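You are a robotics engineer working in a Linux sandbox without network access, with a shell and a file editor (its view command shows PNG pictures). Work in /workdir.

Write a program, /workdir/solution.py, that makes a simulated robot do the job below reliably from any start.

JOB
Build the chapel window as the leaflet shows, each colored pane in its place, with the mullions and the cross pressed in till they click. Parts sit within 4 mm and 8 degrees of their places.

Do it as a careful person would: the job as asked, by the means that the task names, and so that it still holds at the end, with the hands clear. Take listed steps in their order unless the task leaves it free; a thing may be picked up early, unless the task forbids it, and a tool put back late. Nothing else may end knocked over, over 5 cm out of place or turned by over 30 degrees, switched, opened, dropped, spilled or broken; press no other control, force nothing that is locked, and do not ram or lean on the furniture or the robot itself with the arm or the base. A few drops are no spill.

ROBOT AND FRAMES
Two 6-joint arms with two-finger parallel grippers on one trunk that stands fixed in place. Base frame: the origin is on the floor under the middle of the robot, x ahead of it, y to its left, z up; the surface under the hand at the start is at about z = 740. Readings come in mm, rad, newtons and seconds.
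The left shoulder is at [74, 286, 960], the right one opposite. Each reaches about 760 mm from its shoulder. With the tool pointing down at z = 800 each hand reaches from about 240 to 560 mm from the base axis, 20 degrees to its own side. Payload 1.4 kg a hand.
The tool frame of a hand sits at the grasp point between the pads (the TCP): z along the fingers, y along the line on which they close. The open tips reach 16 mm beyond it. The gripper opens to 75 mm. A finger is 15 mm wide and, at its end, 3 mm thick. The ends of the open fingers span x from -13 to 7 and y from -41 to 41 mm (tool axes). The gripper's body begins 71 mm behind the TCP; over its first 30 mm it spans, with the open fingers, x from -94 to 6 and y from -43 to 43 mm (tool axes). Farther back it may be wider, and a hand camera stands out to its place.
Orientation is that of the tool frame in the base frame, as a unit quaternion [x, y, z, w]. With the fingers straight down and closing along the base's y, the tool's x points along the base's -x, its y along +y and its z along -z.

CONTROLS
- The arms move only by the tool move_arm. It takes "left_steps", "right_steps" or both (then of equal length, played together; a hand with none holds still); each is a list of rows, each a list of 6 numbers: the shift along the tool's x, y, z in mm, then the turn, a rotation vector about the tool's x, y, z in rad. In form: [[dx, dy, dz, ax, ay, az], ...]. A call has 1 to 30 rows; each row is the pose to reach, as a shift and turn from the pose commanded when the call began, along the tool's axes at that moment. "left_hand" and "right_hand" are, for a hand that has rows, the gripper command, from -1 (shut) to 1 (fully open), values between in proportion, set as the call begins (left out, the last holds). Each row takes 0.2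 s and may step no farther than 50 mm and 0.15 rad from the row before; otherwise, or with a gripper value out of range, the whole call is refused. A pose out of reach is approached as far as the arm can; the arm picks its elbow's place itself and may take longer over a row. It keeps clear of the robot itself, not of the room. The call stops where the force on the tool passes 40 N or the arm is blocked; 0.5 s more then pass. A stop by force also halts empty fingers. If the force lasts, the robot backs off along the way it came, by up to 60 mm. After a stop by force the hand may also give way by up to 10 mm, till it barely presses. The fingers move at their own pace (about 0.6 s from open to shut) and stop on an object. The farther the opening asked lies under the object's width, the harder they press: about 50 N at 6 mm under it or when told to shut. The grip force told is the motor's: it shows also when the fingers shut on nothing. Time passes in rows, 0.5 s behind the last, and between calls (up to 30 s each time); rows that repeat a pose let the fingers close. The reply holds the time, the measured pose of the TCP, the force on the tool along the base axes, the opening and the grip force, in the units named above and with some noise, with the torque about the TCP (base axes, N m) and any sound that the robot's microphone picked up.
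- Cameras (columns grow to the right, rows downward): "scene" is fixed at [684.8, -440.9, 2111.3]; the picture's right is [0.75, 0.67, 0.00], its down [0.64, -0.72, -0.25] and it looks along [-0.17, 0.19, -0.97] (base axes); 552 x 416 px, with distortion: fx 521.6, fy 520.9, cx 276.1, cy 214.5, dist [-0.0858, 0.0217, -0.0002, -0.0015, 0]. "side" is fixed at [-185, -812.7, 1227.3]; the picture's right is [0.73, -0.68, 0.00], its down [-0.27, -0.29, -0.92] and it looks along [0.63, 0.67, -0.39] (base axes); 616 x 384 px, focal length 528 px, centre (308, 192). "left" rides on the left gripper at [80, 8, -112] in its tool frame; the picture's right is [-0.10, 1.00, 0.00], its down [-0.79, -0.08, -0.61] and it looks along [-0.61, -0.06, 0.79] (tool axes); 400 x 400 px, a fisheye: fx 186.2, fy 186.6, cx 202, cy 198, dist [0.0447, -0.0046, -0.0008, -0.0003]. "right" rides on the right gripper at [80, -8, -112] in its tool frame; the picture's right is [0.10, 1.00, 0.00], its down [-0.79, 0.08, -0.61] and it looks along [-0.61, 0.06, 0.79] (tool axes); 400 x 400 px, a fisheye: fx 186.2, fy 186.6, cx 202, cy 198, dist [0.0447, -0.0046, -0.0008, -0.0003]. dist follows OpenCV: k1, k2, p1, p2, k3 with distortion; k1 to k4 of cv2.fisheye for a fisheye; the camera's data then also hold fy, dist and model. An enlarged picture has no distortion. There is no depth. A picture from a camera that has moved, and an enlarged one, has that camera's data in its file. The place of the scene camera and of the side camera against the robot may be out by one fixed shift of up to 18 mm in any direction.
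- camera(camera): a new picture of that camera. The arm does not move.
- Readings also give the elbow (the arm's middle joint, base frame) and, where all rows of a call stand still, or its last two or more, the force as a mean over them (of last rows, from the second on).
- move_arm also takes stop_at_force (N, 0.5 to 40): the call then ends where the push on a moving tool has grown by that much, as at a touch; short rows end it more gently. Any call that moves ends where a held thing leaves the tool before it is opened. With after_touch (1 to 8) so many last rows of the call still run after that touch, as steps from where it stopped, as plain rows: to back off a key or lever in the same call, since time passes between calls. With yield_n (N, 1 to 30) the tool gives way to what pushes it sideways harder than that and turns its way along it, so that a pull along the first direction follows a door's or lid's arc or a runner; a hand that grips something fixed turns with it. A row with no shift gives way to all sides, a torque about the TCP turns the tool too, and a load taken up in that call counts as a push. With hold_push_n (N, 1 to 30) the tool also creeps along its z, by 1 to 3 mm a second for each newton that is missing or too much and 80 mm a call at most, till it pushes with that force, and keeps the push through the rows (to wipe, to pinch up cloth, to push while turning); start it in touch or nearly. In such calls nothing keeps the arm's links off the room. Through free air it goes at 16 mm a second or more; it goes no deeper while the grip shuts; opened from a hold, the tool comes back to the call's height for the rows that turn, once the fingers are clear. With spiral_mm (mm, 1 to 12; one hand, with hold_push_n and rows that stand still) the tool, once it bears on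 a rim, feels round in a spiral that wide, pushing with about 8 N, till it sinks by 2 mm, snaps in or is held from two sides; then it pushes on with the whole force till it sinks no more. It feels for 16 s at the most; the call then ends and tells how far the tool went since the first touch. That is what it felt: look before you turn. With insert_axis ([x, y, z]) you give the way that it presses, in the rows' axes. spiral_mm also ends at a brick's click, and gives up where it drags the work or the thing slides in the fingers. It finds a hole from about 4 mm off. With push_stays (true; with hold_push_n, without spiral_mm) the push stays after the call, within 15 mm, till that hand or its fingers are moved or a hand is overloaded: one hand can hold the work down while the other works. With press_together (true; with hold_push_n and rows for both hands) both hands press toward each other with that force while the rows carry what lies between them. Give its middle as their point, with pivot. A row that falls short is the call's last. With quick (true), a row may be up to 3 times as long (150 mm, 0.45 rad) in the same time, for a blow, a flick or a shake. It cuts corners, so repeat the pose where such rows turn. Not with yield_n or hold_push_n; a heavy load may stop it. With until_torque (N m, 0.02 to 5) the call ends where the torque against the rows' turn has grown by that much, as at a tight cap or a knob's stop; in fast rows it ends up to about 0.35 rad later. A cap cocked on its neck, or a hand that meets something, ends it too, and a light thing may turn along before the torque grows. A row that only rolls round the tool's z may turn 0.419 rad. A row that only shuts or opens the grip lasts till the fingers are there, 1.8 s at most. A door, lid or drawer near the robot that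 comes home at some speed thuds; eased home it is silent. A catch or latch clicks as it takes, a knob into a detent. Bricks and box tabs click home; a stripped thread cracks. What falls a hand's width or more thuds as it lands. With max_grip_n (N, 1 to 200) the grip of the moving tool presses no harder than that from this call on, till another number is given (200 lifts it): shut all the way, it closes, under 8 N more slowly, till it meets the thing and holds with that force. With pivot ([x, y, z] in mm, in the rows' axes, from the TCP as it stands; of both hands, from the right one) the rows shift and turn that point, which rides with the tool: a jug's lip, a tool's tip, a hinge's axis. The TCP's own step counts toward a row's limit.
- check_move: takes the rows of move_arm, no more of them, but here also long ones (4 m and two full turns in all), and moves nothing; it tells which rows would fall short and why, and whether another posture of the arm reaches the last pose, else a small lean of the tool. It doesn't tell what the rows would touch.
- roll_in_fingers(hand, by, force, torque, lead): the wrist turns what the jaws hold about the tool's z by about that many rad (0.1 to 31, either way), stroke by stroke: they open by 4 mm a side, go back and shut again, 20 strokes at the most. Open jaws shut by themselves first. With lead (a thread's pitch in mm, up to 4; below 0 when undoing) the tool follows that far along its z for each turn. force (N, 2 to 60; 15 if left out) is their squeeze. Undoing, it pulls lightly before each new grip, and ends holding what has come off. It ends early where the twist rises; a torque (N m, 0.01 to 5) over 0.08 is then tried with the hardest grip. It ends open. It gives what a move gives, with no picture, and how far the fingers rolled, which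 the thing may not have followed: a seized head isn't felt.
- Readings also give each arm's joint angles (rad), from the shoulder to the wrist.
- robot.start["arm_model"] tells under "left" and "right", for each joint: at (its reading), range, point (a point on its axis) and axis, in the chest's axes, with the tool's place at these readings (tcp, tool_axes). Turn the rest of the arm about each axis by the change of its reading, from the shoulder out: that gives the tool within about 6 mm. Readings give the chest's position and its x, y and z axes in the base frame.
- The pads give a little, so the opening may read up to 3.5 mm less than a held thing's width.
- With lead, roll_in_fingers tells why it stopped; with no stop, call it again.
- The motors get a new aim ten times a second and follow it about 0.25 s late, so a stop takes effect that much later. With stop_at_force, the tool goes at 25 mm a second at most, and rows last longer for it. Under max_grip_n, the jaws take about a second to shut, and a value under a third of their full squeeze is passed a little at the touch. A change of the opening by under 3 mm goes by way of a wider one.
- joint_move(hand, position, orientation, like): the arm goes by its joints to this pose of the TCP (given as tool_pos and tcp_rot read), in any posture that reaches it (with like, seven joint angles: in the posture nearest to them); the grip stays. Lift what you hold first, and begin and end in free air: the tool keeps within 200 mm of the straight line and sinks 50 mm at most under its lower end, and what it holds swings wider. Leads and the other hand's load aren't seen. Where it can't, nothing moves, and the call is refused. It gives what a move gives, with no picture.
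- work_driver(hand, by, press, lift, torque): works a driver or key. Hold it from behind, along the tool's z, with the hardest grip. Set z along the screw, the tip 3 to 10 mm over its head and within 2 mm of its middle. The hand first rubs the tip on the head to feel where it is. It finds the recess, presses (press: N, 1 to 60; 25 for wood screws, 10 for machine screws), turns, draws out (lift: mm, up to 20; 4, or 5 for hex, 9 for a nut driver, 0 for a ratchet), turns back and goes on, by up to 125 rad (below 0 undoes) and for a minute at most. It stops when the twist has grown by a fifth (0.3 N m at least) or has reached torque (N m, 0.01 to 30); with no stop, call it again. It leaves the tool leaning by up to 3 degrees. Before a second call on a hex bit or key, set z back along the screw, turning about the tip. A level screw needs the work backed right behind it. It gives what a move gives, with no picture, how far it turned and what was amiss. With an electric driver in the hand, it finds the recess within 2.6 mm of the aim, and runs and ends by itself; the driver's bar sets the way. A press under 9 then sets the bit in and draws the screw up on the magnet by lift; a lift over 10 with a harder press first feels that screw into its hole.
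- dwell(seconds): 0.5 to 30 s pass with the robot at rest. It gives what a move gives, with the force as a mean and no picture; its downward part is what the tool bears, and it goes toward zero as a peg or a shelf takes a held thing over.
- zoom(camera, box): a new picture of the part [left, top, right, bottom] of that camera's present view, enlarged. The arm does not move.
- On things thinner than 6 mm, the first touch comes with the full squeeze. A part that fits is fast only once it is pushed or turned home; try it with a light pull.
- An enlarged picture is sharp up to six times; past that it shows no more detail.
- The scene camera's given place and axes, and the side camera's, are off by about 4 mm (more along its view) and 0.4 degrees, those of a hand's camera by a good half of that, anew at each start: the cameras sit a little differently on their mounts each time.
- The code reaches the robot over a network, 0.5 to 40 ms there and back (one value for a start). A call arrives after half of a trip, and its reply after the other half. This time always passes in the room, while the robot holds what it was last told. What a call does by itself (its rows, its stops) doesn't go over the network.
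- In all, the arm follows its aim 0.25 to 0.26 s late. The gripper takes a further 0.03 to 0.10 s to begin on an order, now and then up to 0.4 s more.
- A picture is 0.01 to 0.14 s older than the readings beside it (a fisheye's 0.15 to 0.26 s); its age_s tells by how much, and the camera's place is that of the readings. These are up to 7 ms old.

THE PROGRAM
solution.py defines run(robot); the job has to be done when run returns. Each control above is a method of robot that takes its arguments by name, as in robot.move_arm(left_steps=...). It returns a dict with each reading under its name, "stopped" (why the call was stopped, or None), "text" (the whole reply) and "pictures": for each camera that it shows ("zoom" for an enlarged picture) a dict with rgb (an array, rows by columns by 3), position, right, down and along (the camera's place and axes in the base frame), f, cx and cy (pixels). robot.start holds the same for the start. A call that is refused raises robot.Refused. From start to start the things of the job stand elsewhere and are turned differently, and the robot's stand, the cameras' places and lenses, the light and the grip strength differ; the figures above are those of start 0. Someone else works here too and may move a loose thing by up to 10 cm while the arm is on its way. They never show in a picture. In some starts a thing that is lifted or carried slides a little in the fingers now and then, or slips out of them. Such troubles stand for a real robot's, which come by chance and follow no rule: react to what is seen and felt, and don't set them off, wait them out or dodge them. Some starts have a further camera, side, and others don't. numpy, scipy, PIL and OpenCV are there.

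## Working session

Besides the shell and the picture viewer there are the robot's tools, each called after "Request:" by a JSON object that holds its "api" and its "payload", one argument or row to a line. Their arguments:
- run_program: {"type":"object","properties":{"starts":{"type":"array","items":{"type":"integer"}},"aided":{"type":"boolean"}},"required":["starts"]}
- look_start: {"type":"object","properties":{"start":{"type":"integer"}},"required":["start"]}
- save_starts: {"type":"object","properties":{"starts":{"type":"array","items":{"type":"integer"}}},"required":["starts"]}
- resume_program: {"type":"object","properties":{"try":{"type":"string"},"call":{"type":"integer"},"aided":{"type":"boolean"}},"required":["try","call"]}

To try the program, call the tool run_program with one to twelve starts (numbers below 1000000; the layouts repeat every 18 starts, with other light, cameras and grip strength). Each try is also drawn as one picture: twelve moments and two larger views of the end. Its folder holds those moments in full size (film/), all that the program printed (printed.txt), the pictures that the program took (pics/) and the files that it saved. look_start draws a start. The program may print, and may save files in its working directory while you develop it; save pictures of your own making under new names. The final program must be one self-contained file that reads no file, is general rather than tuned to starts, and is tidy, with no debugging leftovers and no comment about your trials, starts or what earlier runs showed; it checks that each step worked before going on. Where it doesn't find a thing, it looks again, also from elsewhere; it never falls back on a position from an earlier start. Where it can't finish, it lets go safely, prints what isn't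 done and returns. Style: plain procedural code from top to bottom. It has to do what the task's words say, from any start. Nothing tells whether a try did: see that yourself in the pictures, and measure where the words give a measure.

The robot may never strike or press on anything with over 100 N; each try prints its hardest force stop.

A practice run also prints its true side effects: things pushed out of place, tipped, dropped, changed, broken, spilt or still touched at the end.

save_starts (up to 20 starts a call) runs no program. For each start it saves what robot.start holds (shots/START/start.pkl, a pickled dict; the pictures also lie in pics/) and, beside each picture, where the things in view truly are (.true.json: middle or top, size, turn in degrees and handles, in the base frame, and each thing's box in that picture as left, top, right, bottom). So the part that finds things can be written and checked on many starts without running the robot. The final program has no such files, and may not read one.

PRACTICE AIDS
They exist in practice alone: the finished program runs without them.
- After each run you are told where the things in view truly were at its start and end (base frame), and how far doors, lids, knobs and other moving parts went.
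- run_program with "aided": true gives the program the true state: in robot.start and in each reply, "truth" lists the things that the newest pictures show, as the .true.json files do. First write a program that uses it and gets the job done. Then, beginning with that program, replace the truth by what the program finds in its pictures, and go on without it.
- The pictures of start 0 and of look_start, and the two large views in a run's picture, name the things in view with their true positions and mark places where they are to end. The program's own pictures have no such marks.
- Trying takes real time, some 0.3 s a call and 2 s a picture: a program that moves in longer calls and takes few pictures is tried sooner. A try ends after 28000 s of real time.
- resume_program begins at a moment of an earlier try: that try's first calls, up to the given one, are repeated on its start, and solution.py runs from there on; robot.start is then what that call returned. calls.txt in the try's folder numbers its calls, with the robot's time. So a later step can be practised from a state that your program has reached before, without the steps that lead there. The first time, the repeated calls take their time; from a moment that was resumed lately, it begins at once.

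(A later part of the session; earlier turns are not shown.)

View /workdir/v/sc0.png

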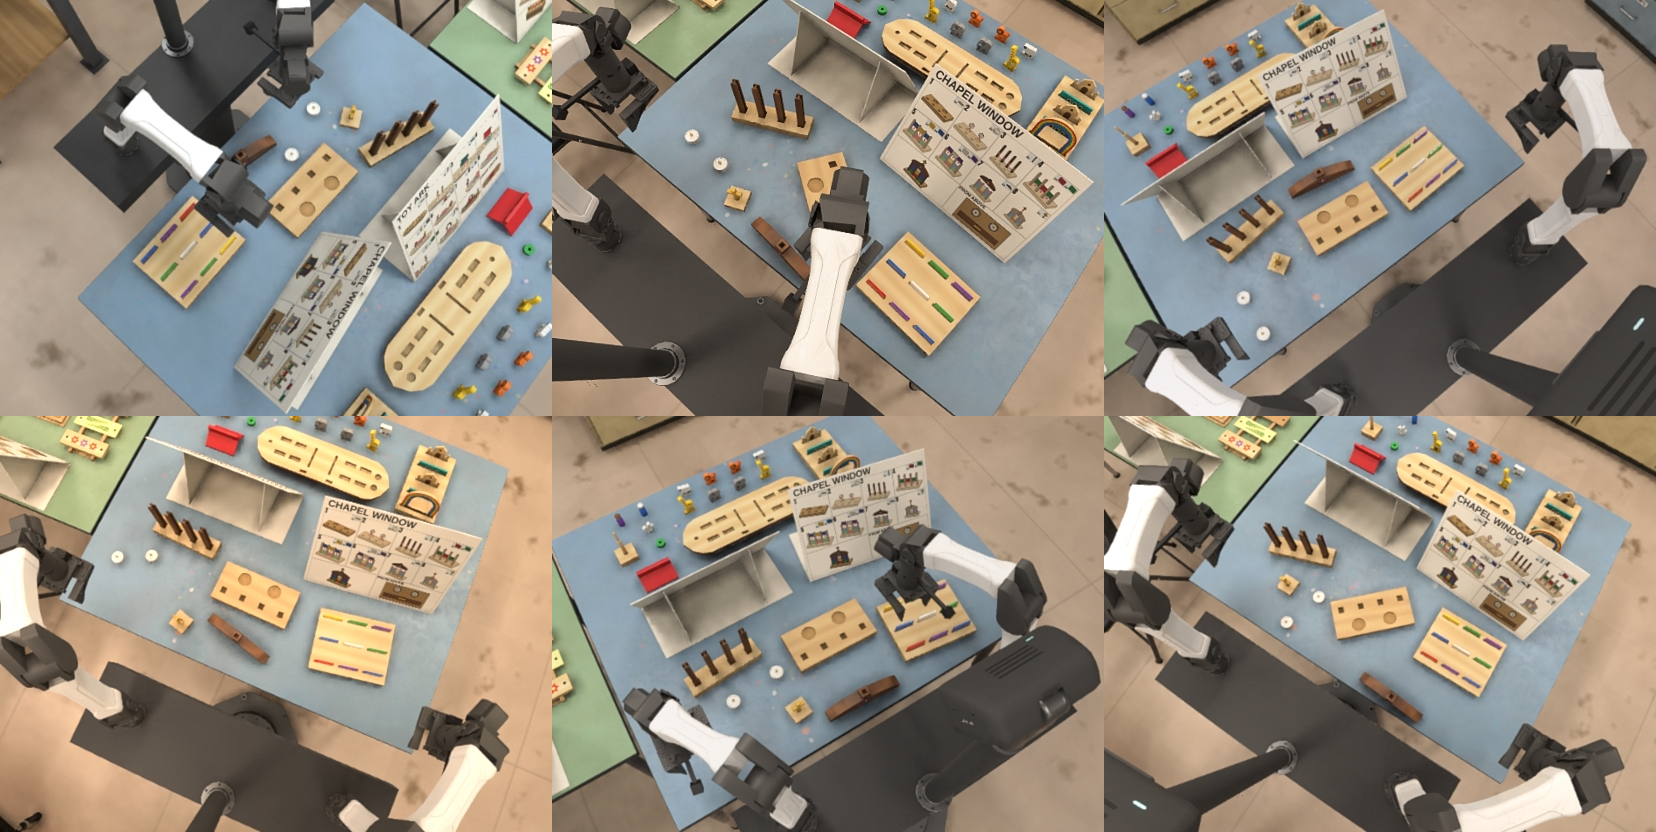

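View /workdir/v/side0.png

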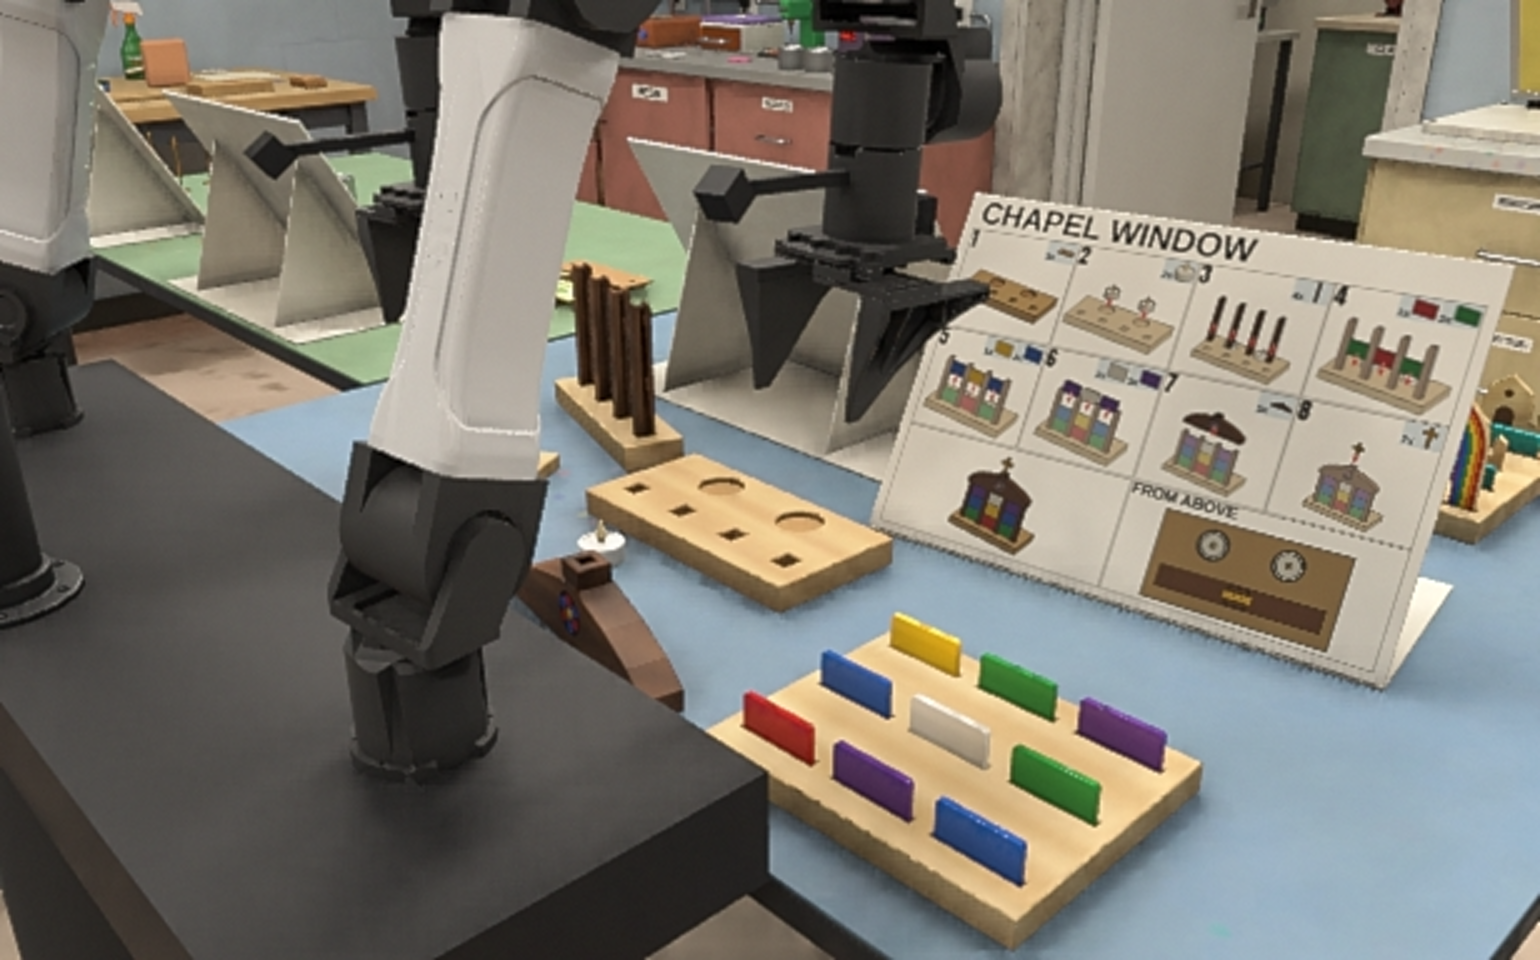

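View /workdir/v/sc1.png

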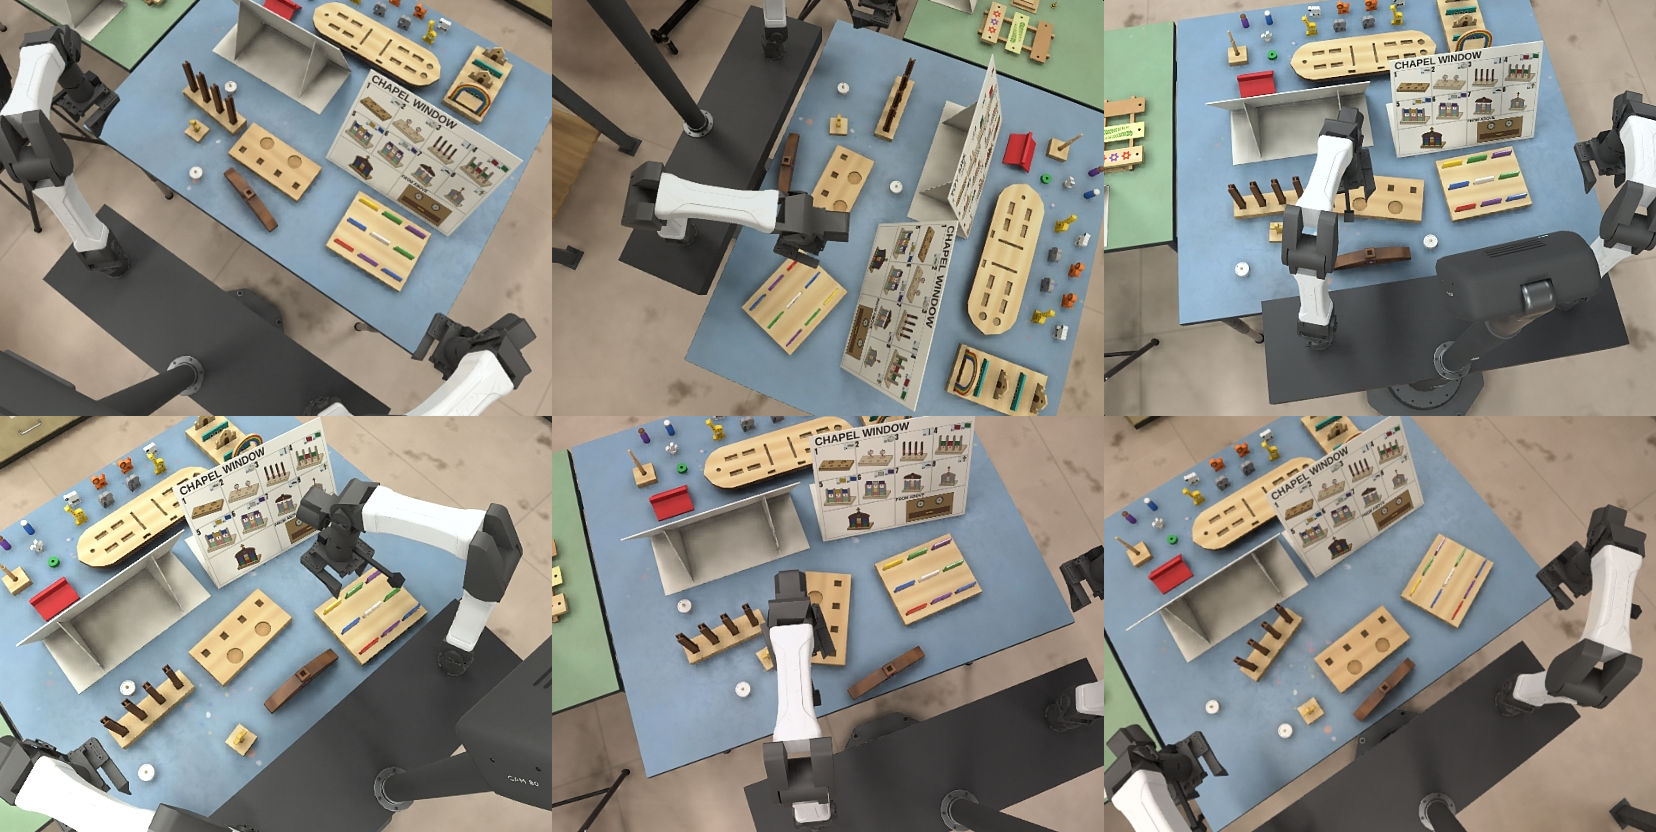

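View /workdir/v/sc2.png

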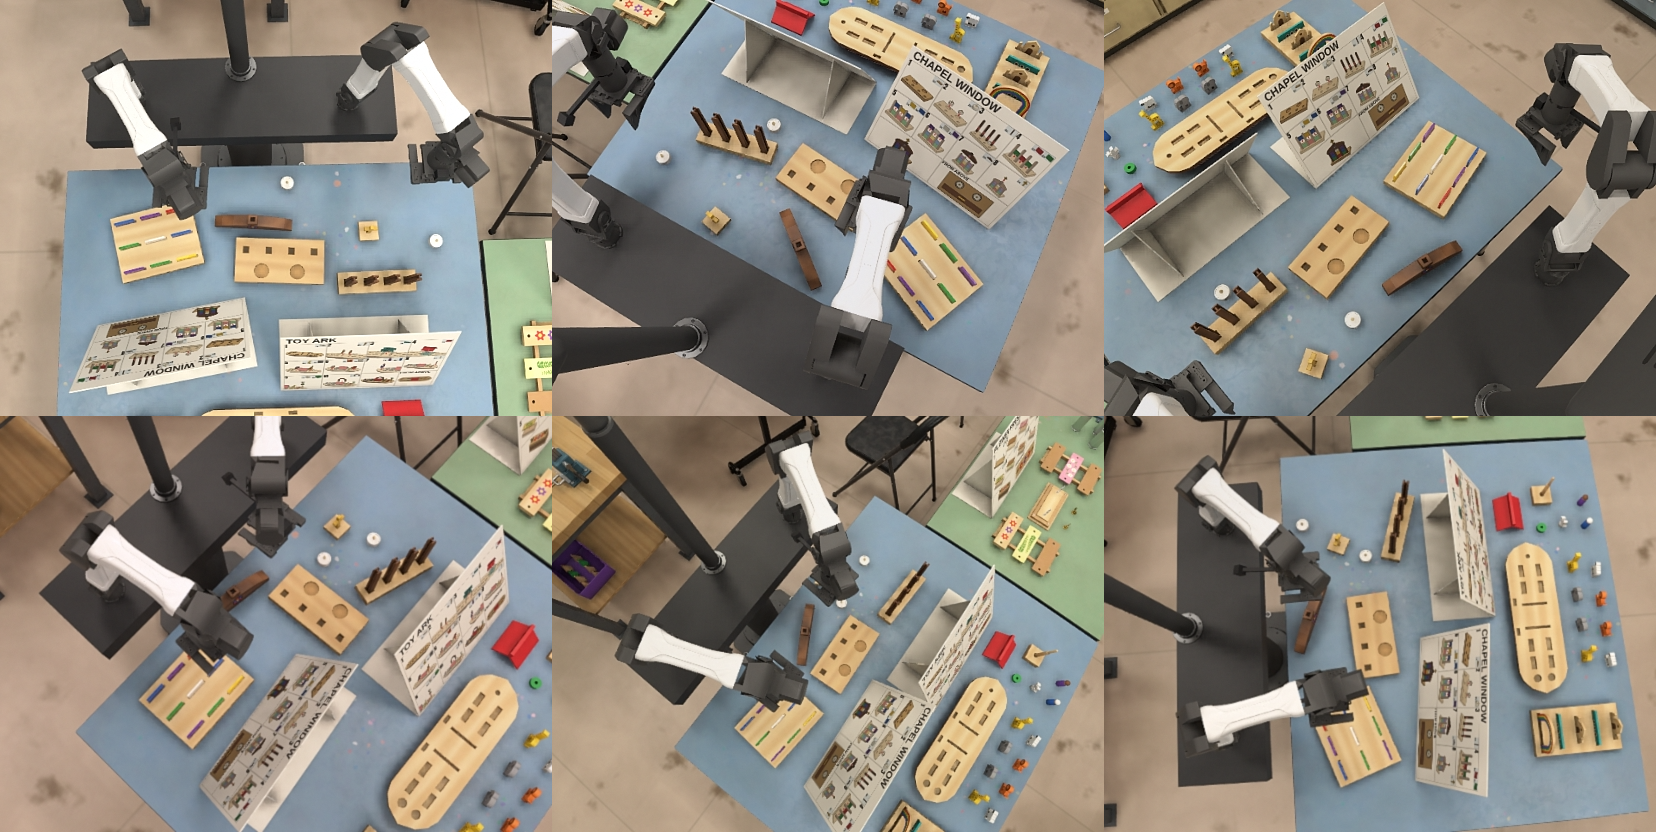

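```bash
cd /workdir; cat > summ.py <<'E'
import json,pickle,glob,numpy as np,cv2
for s in range(18):
    d=pickle.load(open(f'shots/{s}/start.pkl','rb'))
    T={}
    for f in glob.glob(f'shots/{s}/pics/*.true.json'):
        for t in json.load(open(f))['things']:
            T[(t['name'],tuple(t['centre']))]=t
    print('---',s,len(d['pictures']),d['left_tool_pos'],d['right_tool_pos'],d['pictures']['scene']['position'],d['pictures']['scene']['f'], d['pictures'].get('side',{}).get('position'))
    o=''
    for k in sorted(T):
        t=T[k]
        if 'pane' in t['name'] and 'white' not in t['name']: continue
        o+=' %s(%d,%d,%d|%d)'%(t['name'].split()[-1],*t['centre'],t['yaw'])
    print(o)
E
python3 summ.py
cat > solution.py <<'E'
import pickle
def run(robot):
    r=robot.zoom(camera='side',box=[340,70,616,280])
    for b in [[370,85,490,165],[470,95,610,175],[350,130,470,200],[460,145,600,225],[350,170,460,240],[440,185,570,275],[190,200,290,290],[210,95,290,195],[225,170,365,250],[290,240,400,340]]:
        r=robot.zoom(camera='side',box=b)
        p=r['pictures']['zoom'];print(p['rgb'].shape,{k:v for k,v in p.items() if k!='rgb'})
    for b in [[325,95,375,140],[350,90,450,175],[220,125,290,180],[260,135,370,245]]:
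        r=robot.zoom(camera='scene',box=b)
        p=r['pictures']['zoom'];print(p['rgb'].shape,{k:v for k,v in p.items() if k!='rgb'})
    r=robot.zoom(camera='right',box=[220,60,340,140])
    p=r['pictures']['zoom'];print(p['rgb'].shape,{k:v for k,v in p.items() if k!='rgb'})
    print(r['text'])
E
```

```text
--- 0 4 [270.8, 53.3, 960.5] [358.9, -256.6, 960.3] [ 684.8 -440.9 2111.3] 521.6 [-185.  -812.7 1227.3]
 light(332,138,758|-82) light(377,-8,758|123) mullion(558,197,820|-107) mullion(575,250,820|-107) mullion(592,304,820|-107) pane(352,-391,766|-89) gable(287,-115,775|79) plinth(483,-50,752|-91)
--- 1 4 [279.3, 435.5, 958.3] [295.3, -152.9, 997.0] [ 165.6 -259.5 1802. ] 437.3 [ -47.5 -809.2 1149.1]
 light(381,280,758|28) light(393,401,758|-97) mullion(539,341,820|-67) mullion(562,290,820|-67) mullion(584,238,820|-67) pane(435,-324,766|-96) gable(309,-8,775|83) plinth(486,-16,752|54)
--- 2 4 [271.5, 452.4, 957.5] [255.9, -475.0, 1009.2] [ 171.1  118.6 1809.3] 356.5 [  -7.8 -813.8 1110.7]
 light(326,401,758|-99) light(444,393,758|16) mullion(591,352,820|-82) mullion(599,297,820|-82) mullion(607,241,820|-82) pane(460,-271,766|-87) gable(614,-1,775|80) plinth(467,19,752|-95)
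--- 3 4 [281.5, 571.3, 963.1] [283.4, -420.6, 958.5] [ 266.1  -25.7 1894.9] 377.8 [-139.3  877.9 1215.2]
 light(461,605,758|-124) light(509,505,758|-60) mullion(608,400,820|-93) mullion(611,456,820|-93) mullion(615,512,820|-93) pane(490,-187,766|-80) gable(375,142,775|76) plinth(521,147,752|-91)
--- 4 4 [277.4, 435.9, 957.2] [344.8, -194.6, 959.6] [ -67.   315.7 2130.4] 521.6 [ 897.  702. 1261.]
 light(441,302,758|136) light(455,159,758|121) mullion(538,365,820|-86) mullion(542,309,820|-86) mullion(546,253,820|-86) pane(372,-298,766|-97) gable(266,-7,775|87) plinth(478,-26,752|-91)
--- 5 4 [276.9, 444.1, 1017.2] [249.8, -478.8, 1024.0] [ 212.7 -154.9 1829.1] 345.8 [  35.4 -859.5 1167.6]
 light(272,246,758|-106) light(397,207,758|154) mullion(474,427,820|-72) mullion(492,374,820|-72) mullion(509,321,820|-72) pane(489,-268,766|-89) gable(252,-160,775|-94) plinth(445,31,752|135)
--- 6 4 [284.6, 568.7, 960.6] [282.1, -424.6, 955.6] [ 168.6  -93.1 1821. ] 392.4 [-200.9 1125.  1316.3]
 light(388,329,758|70) light(678,419,758|106) mullion(588,391,820|-97) mullion(596,446,820|-97) mullion(603,502,820|-97) pane(520,-212,766|-88) gable(413,153,775|-107) plinth(548,161,752|-91)
--- 7 4 [282.7, 432.6, 957.5] [338.6, -205.3, 961.0] [ 478.7 -306.  1805.8] 360.4 [  14.6 -862.  1274.4]
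 light(281,317,758|64) light(548,62,758|148) mullion(459,282,820|-91) mullion(460,338,820|-91) mullion(460,394,820|-91) pane(390,-357,766|-111) gable(220,3,775|103) plinth(388,-7,752|-95)
--- 8 4 [350.6, 182.8, 961.4] [286.9, -425.9, 981.1] [-150.8  185.6 2123.5] 521.6 [-177.9 1204.6 1227.7]
 light(283,498,758|-131) light(285,-19,758|43) mullion(462,371,820|-91) mullion(464,427,820|-91) mullion(465,483,820|-91) pane(436,-202,766|-86) gable(261,151,775|90) plinth(437,101,752|75)
--- 9 4 [278.1, 436.1, 990.7] [332.9, -210.8, 961.3] [  90.2  217.5 1825.3] 449.9 [ -52.1 -796.9 1260.9]
 light(341,385,758|-79) light(538,305,758|66) mullion(451,372,820|-87) mullion(454,316,820|-87) mullion(456,260,820|-87) pane(292,-297,766|-92) gable(274,-36,775|-91) plinth(463,4,752|96)
--- 10 4 [364.6, 214.9, 960.2] [275.5, -435.5, 958.2] [ 182.4  234.  1889.1] 445.9 [ -81.3 1272.9 1175.8]
 light(391,382,758|-161) light(658,465,758|74) mullion(531,468,820|-84) mullion(537,412,820|-84) mullion(542,356,820|-84) pane(511,-182,766|-86) gable(308,21,775|-78) plinth(501,122,752|-24)
--- 11 4 [303.2, 382.9, 957.6] [186.7, -519.5, 1012.2] [ 193.7  -17.3 1856.5] 392.0 [  213.5 -1349.2  1127.8]
 light(333,219,758|-120) light(504,356,758|-174) mullion(531,201,820|-69) mullion(551,149,820|-69) mullion(571,97,820|-69) pane(432,-410,766|-66) gable(272,-69,775|101) plinth(403,-83,752|95)
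--- 12 4 [253.9, 475.0, 957.2] [308.4, -123.5, 1000.5] [ 653.9   70.9 2233.3] 521.6 [  169.9 -1166.5  1291.4]
 light(269,125,758|-177) light(452,547,758|-36) mullion(563,396,820|-89) mullion(563,452,820|-89) mullion(564,340,820|-89) pane(431,-252,766|-77) gable(386,25,775|-95) plinth(497,96,752|-93)
--- 13 4 [301.8, 386.5, 957.8] [314.8, -241.5, 958.8] [ 132.7 -245.4 1813.3] 415.1 [ 413.5 -977.  1095.1]
 light(306,355,758|176) light(534,132,758|175) mullion(423,277,820|-79) mullion(433,222,820|-79) mullion(444,167,820|-79) pane(366,-417,766|-115) gable(263,-104,775|51) plinth(445,-85,752|-97)
--- 14 4 [292.2, 411.4, 960.0] [225.4, -506.7, 957.5] [ 129.   178.8 1832. ] 446.7 [-344.2  546.  1246.7]
 light(300,85,758|170) light(567,275,758|22) mullion(487,348,820|-88) mullion(488,292,820|-88) mullion(490,236,820|-88) pane(454,-357,766|-77) gable(279,-129,775|78) plinth(463,-16,752|99)
--- 15 4 [271.1, 44.5, 962.6] [344.0, -238.4, 960.5] [ 699.2 -369.8 2095.9] 521.6 [-125.6 -804.7 1221.4]
 light(386,164,758|-77) light(451,304,758|-77) mullion(556,225,820|-108) mullion(574,278,820|-108) mullion(591,331,820|-108) pane(376,-339,766|-89) gable(278,-88,775|82) plinth(468,40,752|1)
--- 16 4 [306.7, 133.5, 959.9] [354.2, -172.8, 959.9] [ 533.8 -121.2 1799.1] 301.2 [-318.6 1421.3 1435.1]
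 light(344,357,758|-39) light(372,170,758|-169) mullion(534,292,820|-93) mullion(537,348,820|-93) mullion(540,404,820|-93) pane(446,-288,766|-96) gable(338,2,775|-61) plinth(491,28,752|-88)
--- 17 4 [267.1, 66.5, 986.8] [319.1, -234.7, 1001.7] [ 465.9 -293.8 2183.6] 480.4 [ 176.3  857.3 1190. ]
 light(278,327,758|-13) light(470,210,758|51) mullion(569,270,820|-107) mullion(586,324,820|-107) mullion(602,377,820|-107) pane(399,-333,766|-71) gable(290,26,775|-112) plinth(473,-41,752|-86)
```

Request:
{"api": "run_program", "payload": {
  "starts": [0],
  "aided": true
}}

```text
start 0: the program ran to its end; ended at 1 s after 16 calls; force stops 0; side effects: none; picture: runs/002_start0/film.png
truly, at the start (base frame, mm): window plinth middle [483.0, -50.0, 752.0], turned -91.0 degrees; flameless tea light middle [377.0, -8.0, 758.0], turned 123.0 degrees; flameless tea light middle [332.0, 138.0, 758.0], turned -82.0 degrees; green pane middle [354.0, -466.0, 766.0], turned -89.0 degrees; red pane middle [280.0, -317.0, 766.0], turned -89.0 degrees; green pane middle [422.0, -389.0, 766.0], turned -89.0 degrees; blue pane middle [284.0, -467.0, 766.0], turned -89.0 degrees; yellow pane middle [420.0, -314.0, 766.0], turned -89.0 degrees; blue pane middle [350.0, -316.0, 766.0], turned -89.0 degrees; purple pane middle [424.0, -464.0, 766.0], turned -89.0 degrees; white pane middle [352.0, -391.0, 766.0], turned -89.0 degrees; purple pane middle [282.0, -392.0, 766.0], turned -89.0 degrees; window gable middle [287.0, -115.0, 775.0], turned 79.0 degrees; grooved mullion middle [592.0, 304.0, 820.0], turned -107.0 degrees; grooved mullion middle [575.0, 250.0, 820.0], turned -107.0 degrees; grooved mullion middle [558.0, 197.0, 820.0], turned -107.0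 degrees
truly, at the end (base frame, mm): window plinth middle [483.0, -50.0, 752.0], turned -91.0 degrees; flameless tea light middle [377.0, -8.0, 758.0], turned 123.0 degrees; flameless tea light middle [332.0, 138.0, 758.0], turned -82.0 degrees; green pane middle [354.0, -466.0, 766.0], turned -89.0 degrees; red pane middle [280.0, -317.0, 766.0], turned -89.0 degrees; green pane middle [422.0, -389.0, 766.0], turned -89.0 degrees; blue pane middle [284.0, -467.0, 766.0], turned -89.0 degrees; yellow pane middle [420.0, -314.0, 766.0], turned -89.0 degrees; blue pane middle [350.0, -316.0, 766.0], turned -89.0 degrees; purple pane middle [424.0, -464.0, 766.0], turned -89.0 degrees; white pane middle [352.0, -391.0, 766.0], turned -89.0 degrees; purple pane middle [282.0, -392.0, 766.0], turned -89.0 degrees; window gable middle [287.0, -115.0, 775.0], turned 79.0 degrees; grooved mullion middle [592.0, 304.0, 820.0], turned -107.0 degrees; grooved mullion middle [575.0, 250.0, 820.0], turned -107.0 degrees; grooved mullion middle [558.0, 197.0, 820.0], turned -107.0 degrees
': array([-185. , -812.7, 1227.3]), 'right': array([ 0.7288, -0.6848,  0.    ]), 'down': array([-0.2694, -0.2867, -0.9194]), 'along': array([ 0.6295,  0.67  , -0.3934]), 'f': 2250.7, 'cx': -532.5, 'cy': 29.9, 'age_s': 0.058}
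(384, 616, 3) {'position': array([-185. , -812.7, 1227.3]), 'right': array([ 0.7288, -0.6848,  0.    ]), 'down': array([-0.2694, -0.2867, -0.9194]), 'along': array([ 0.6295,  0.67  , -0.3934]), 'f': 2250.7, 'cx': 598.1, 'cy': -34.1, 'age_s': 0.078}
(384, 616, 3) {'position': array([-185. , -812.7, 1227.3]), 'right': array([ 0.7288, -0.6848,  0.    ]), 'down': array([-0.2694, -0.2867, -0.9194]), 'along': array([ 0.6295,  0.67  , -0.3934]), 'f': 2025.7, 'cx': 530.7, 'cy': 372.5, 'age_s': 0.041}
(384, 616, 3) {'position': array([-185. , -812.7, 1227.3]), 'right': array([ 0.7288, -0.6848,  0.    ]), 'down': array([-0.2694, -0.2867, -0.9194]), 'along': array([ 0.6295,  0.67  , -0.3934]), 'f': 2321.1, 'cx': 365.2, 'cy': 112.8, 'age_s': 0.071}
(384, 616, 3) {'position': array([-185. , -812.7, 1227.3]), 'right': array([ 0.7288, -0.6848,  0.    ]), 'down': array([-0.2694, -0.2867, -0.9194]), 'along': array([ 0.6295,  0.67  , -0.3934]), 'f': 2025.7, 'cx': 165.9, 'cy': -184.3, 'age_s': 0.034}
(417, 552, 3) {'position': array([ 684.8, -440.9, 2111.3]), 'right': array([0.7457, 0.6663, 0.    ]), 'down': array([ 0.6448, -0.7217, -0.2516]), 'along': array([-0.1676,  0.1876, -0.9678]), 'f': 4747.5, 'cx': -401.3, 'cy': 1097.8, 'age_s': 0.103}
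(417, 552, 3) {'position': array([ 684.8, -440.9, 2111.3]), 'right': array([0.7457, 0.6663, 0.    ]), 'down': array([ 0.6448, -0.7217, -0.2516]), 'along': array([-0.1676,  0.1876, -0.9678]), 'f': 2503.2, 'cx': -325.9, 'cy': 607.3, 'age_s': 0.076}
(417, 552, 3) {'position': array([ 684.8, -440.9, 2111.3]), 'right': array([0.7457, 0.6663, 0.    ]), 'down': array([ 0.6448, -0.7217, -0.2516]), 'along': array([-0.1676,  0.1876, -0.9678]), 'f': 3934.1, 'cx': 435.4, 'cy': 677.7, 'age_s': 0.039}
(417, 552, 3) {'position': array([ 684.8, -440.9, 2111.3]), 'right': array([0.7457, 0.6663, 0.    ]), 'down': array([ 0.6448, -0.7217, -0.2516]), 'along': array([-0.1676,  0.1876, -0.9678]), 'f': 1965.5, 'cx': 128.4, 'cy': 301.5, 'age_s': 0.069}
(400, 400, 3) {'position': array([ 279.4, -268.7, 1070.6]), 'right': array([-0.109 ,  0.9938,  0.0222]), 'down': array([0.7788, 0.0715, 0.6232]), 'along': array([ 0.6177,  0.0852, -0.7817]), 'f': 392.2, 'cx': -39.4, 'cy': 481.8, 'age_s': 0.226}
2.11 times; it has an f, cx and cy of its own
```

```bash
cd /workdir; ls runs/002_start0 runs/002_start0/*; cat > mont.py <<'E'
import sys,cv2,numpy as np
def mont(files,out,cols=3,w=None):
    ims=[cv2.imread(f) if isinstance(f,str) else f for f in files]
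    if w: ims=[cv2.resize(i,(w,int(i.shape[0]*w/i.shape[1])),interpolation=cv2.INTER_CUBIC if w>i.shape[1] else cv2.INTER_AREA) for i in ims]
    H=max(i.shape[0] for i in ims);W=max(i.shape[1] for i in ims)
    rows=(len(ims)+cols-1)//cols
    M=np.zeros((rows*H,cols*W,3),np.uint8)
    for k,i in enumerate(ims):
        M[k//cols*H:k//cols*H+i.shape[0],k%cols*W:k%cols*W+i.shape[1]]=i
    cv2.imwrite(out,M)
if __name__=='__main__':
    mont(sys.argv[4:],sys.argv[1],int(sys.argv[2]),int(sys.argv[3]) or None)
E
f=(runs/002_start0/pics/*zoom*.png); python3 mont.py v/a.png 2 800 ${f[@]:1:6};  python3 mont.py v/b.png 3 0 ${f[@]:7:9}
```

```text
runs/002_start0/calls.txt
runs/002_start0/film.png
runs/002_start0/printed.txt
runs/002_start0/solution.py

runs/002_start0:
calls.txt
film
film.png
pics
printed.txt
solution.py

runs/002_start0/film:
00_0s.png
01_0s.png
02_0s.png
03_0s.png
04_0s.png
05_0s.png
06_1s.png
07_1s.png
08_1s.png
09_1s.png
10_1s.png
11_1s.png

runs/002_start0/pics:
000_left.json
000_left.png
000_right.json
000_right.png
000_scene.json
000_scene.png
000_side.json
000_side.png
001_zoom.json
001_zoom.png
002_zoom.json
002_zoom.png
003_zoom.json
003_zoom.png
004_zoom.json
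004_zoom.png
005_zoom.json
005_zoom.png
006_zoom.json
006_zoom.png
007_zoom.json
007_zoom.png
008_zoom.json
008_zoom.png
009_zoom.json
009_zoom.png
010_zoom.json
010_zoom.png
011_zoom.json
011_zoom.png
012_zoom.json
012_zoom.png
013_zoom.json
013_zoom.png
014_zoom.json
014_zoom.png
015_zoom.json
015_zoom.png
016_zoom.json
016_zoom.png
```

View /workdir/v/a.png

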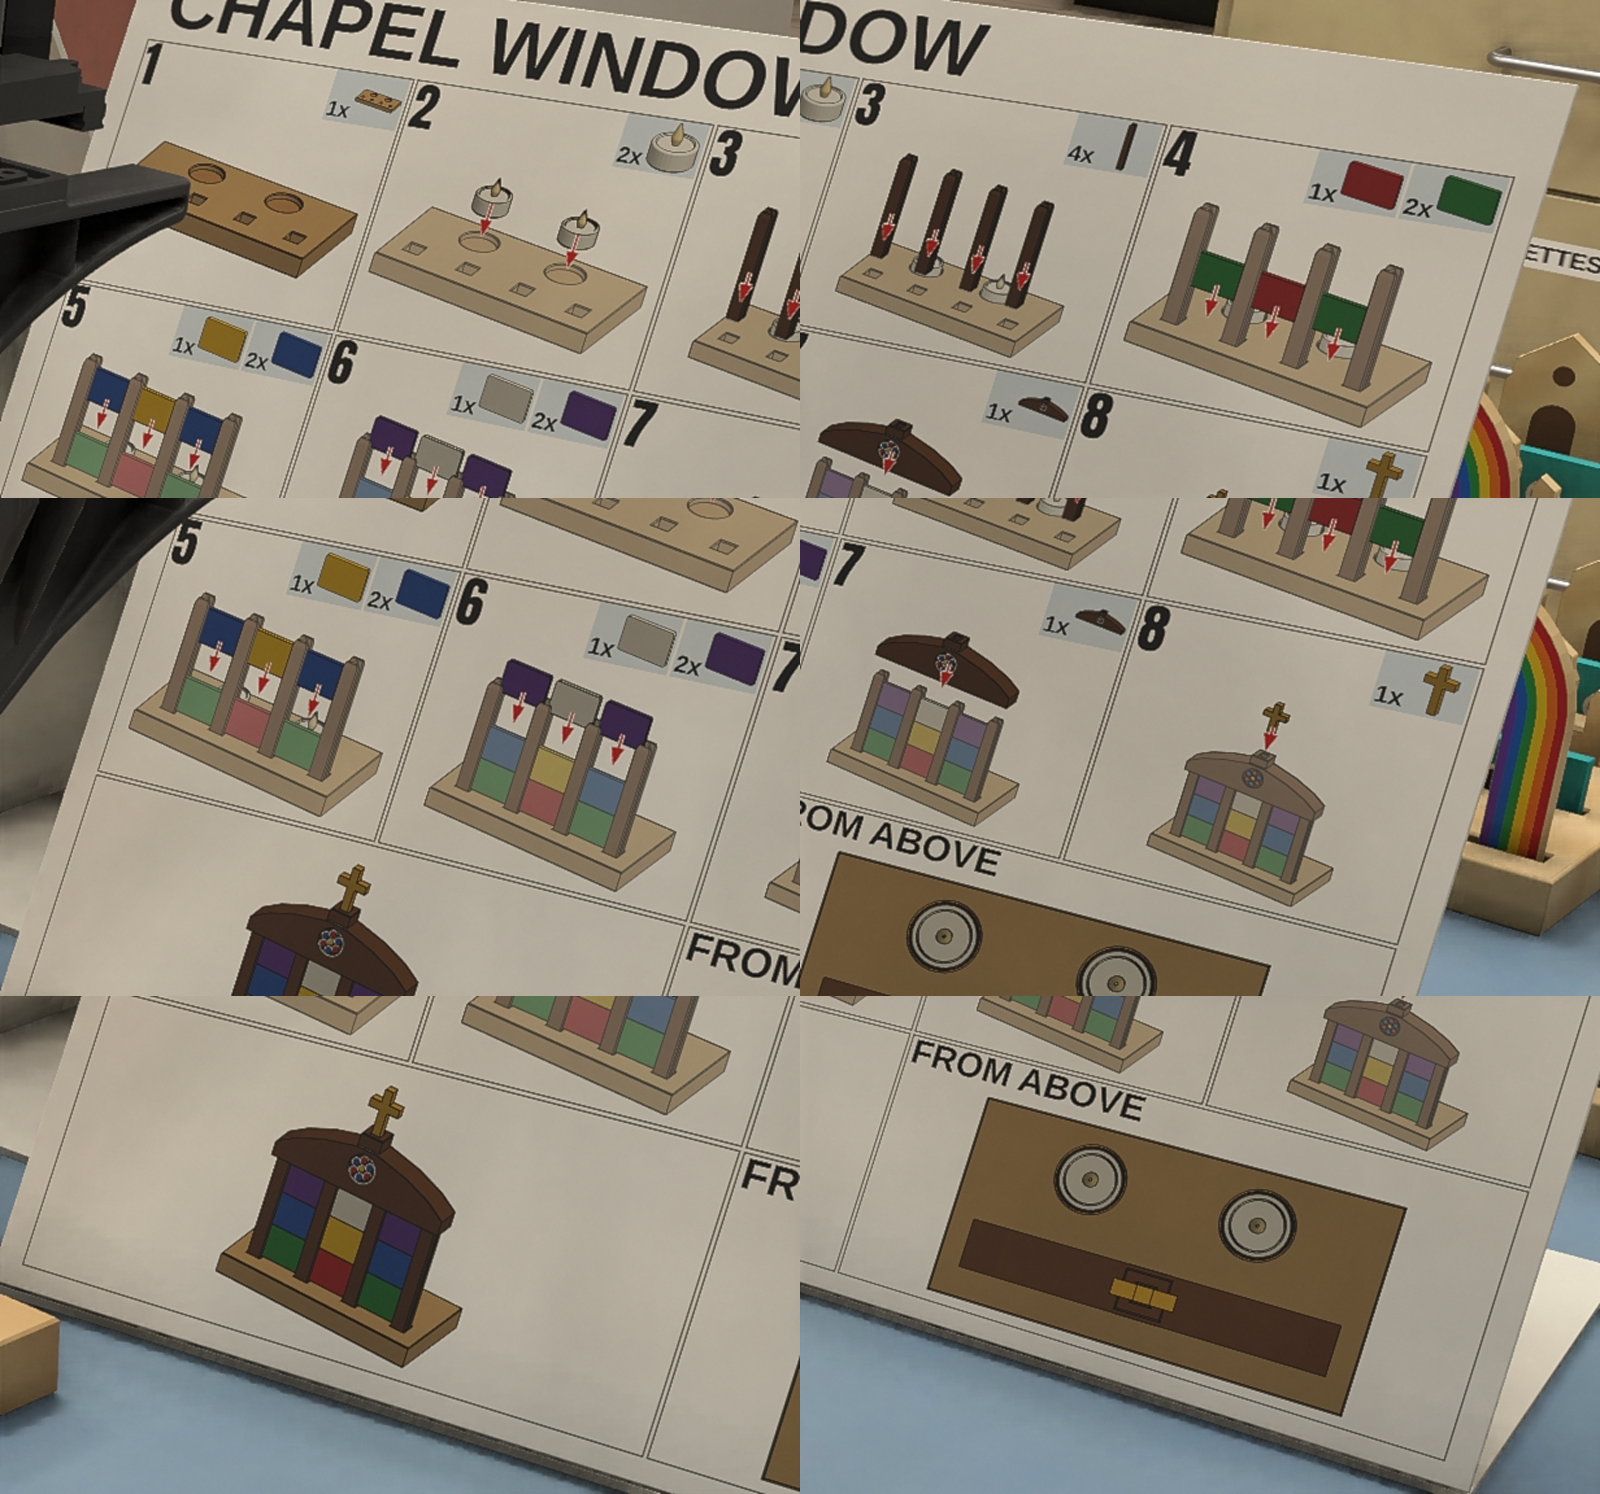

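View /workdir/v/b.png

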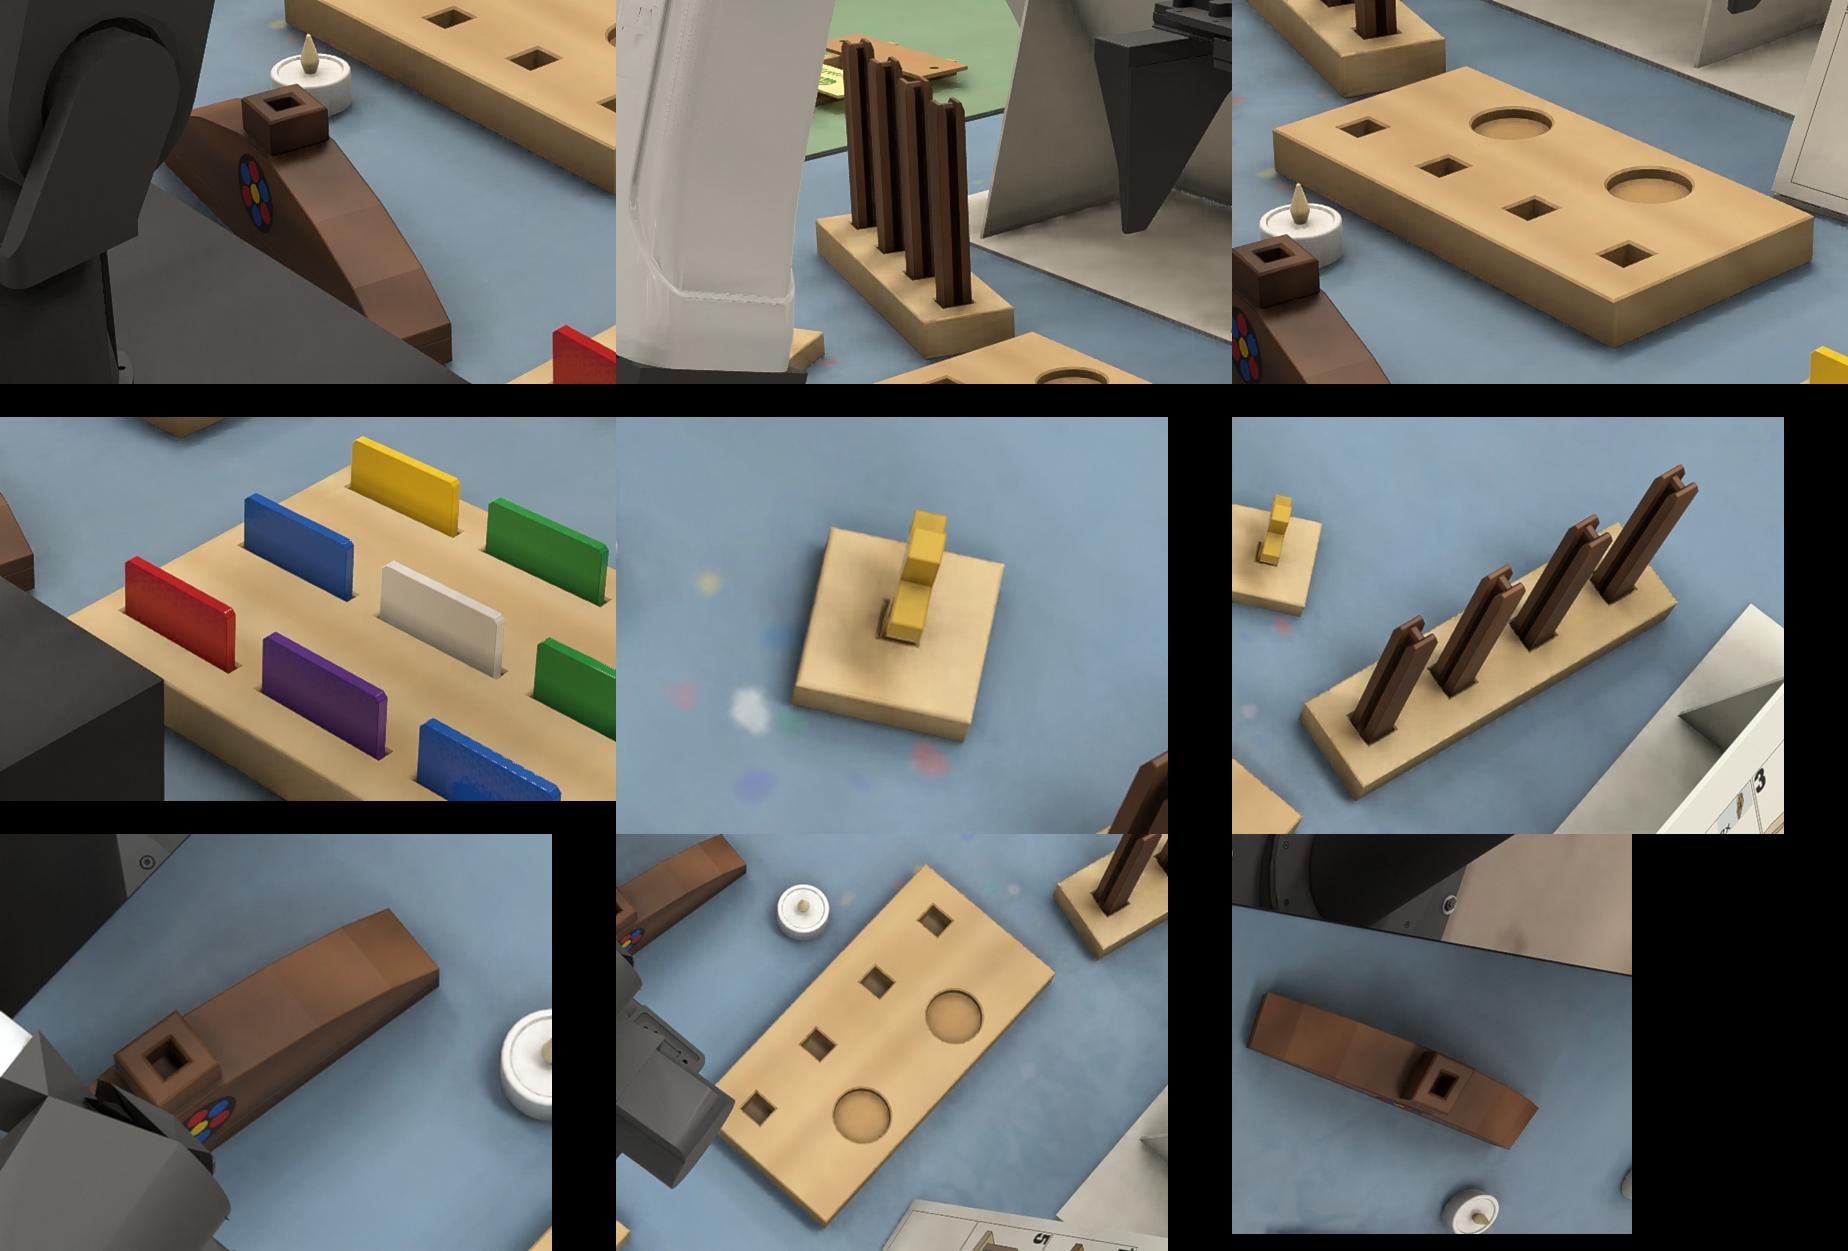

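```bash
cd /workdir; cat > k0.py <<'E'
import pickle,numpy as np
from scipy.spatial.transform import Rotation as Ro
np.set_printoptions(precision=2,suppress=True,linewidth=200)
for s in (0,1,5,11):
  d=pickle.load(open(f'shots/{s}/start.pkl','rb'))
  for h in('left','right'):
    m=d['arm_model'][h]
    P=np.array(m['point']);A=np.array(m['axis']);q=np.array(m['at']);t=np.array(m['tcp']);R=np.array(m['tool_axes']).T
    tgt=np.array([0,0,0,np.pi/2,np.pi/2,np.pi/2,0])
    for j in [6,5,4,3,1,0]:
        r=Ro.from_rotvec(A[j]/np.linalg.norm(A[j])*(tgt[j]-q[j])).as_matrix()
        for k in range(j+1,7):
            P[k]=P[j]+r@(P[k]-P[j]);A[k]=r@A[k]
        t=P[j]+r@(t-P[j]);R=r@R
    print(s,h,P[[0,1,3,4,5,6]].tolist().__repr__()[:0],P[[0,1,3,4,5,6]].ravel(),t)
    if s==0:print(A,R)
E
python3 k0.py
cat > solution.py <<'E'
import pickle,time,os,sys
import numpy as np
def run(robot):
    print(os.getcwd(), os.path.exists('/workdir/k0.py'), os.cpu_count())
    L=[]
    def mv(rows,**k):
        t=time.time()
        r=robot.move_arm(right_steps=rows,**k)
        print('%.2f'%(time.time()-t),rows[-1],len(rows),r['t'],r['right_tool_pos'],r['right_tcp_rot'],r['right_ft_force'],r['right_joint angles'],list(r['pictures']))
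        return r
    r=mv([[0,0,0,0,0,0]])
    print(r['text']); print(r.keys())
    for i in range(2): mv([[0,0,0,0,0,0]])
    mv([[0,0,30,0,0,0],[0,0,60,0,0,0]])
    mv([[0,0,0,0,0,0]])
    for ax in range(3):
        for sg in (1,-1):
            for i in range(6):
                row=[0]*6;row[ax]=sg*1.5
                mv([row])
    r=robot.dwell(seconds=1);print(r['text'])
    r=robot.check_move(right_steps=[[-400,0,0,0,0,0]]);print(r['text'],r.keys())
E
```

```text
0 left  [ 60.   300.   -40.9   80.01 299.95   0.    80.05 299.96 264.04 325.03 299.98 324.02 364.51 299.94 249.97 324.98 300.   214.7 ] [281.01 299.95  83.64]
[[ 0.  0. -1.]
 [ 0.  1.  0.]
 [ 0.  0.  0.]
 [ 0.  1. -0.]
 [ 0.  1. -0.]
 [ 1. -0. -0.]
 [ 0.  0.  1.]] [[-1.  0. -0.]
 [ 0.  1. -0.]
 [ 0. -0. -1.]]
0 right  [  60.   -300.    -40.9    80.04 -299.93    0.     79.98 -299.95  264.04  325.   -299.95  324.06  364.49 -300.06  250.03  324.95 -299.98  214.74] [ 280.94 -299.99   83.68]
[[ 0.  0.  1.]
 [ 0.  1.  0.]
 [ 0.  0.  0.]
 [ 0.  1.  0.]
 [ 0.  1.  0.]
 [-1.  0. -0.]
 [ 0. -0. -1.]] [[-1.  0.  0.]
 [ 0.  1. -0.]
 [-0. -0. -1.]]
1 left  [ 60.   300.   -40.9   79.99 299.99  -0.    79.93 299.96 263.96 324.96 299.99 324.03 364.53 300.04 250.03 324.96 300.02 214.68] [280.95 300.02  83.67]
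1 right  [  60.   -300.    -40.9    79.99 -300.02    0.     80.05 -300.    264.03  324.99 -299.97  323.94  364.48 -300.02  249.95  325.01 -299.95  214.63] [ 280.97 -300.02   83.64]
5 left  [ 60.   300.   -40.9   80.01 300.01   0.    80.01 299.95 263.97 325.05 299.97 323.98 364.49 300.04 249.97 324.95 299.99 214.68] [280.92 300.05  83.68]
5 right  [  60.   -300.    -40.9    80.04 -300.     -0.     80.   -300.02  263.96  325.05 -300.    323.97  364.5  -300.05  250.    325.05 -300.02  214.66] [ 281.05 -299.98   83.72]
11 left  [ 60.   300.   -40.9   80.01 299.94   0.    79.98 300.01 264.01 325.01 300.01 324.   364.48 299.97 249.99 324.99 299.97 214.63] [280.95 300.01  83.67]
11 right  [  60.   -300.    -40.9    80.01 -299.99   -0.     79.97 -300.01  263.97  324.99 -300.02  324.    364.52 -299.98  249.97  325.02 -299.96  214.69] [ 280.95 -299.98   83.69]
```

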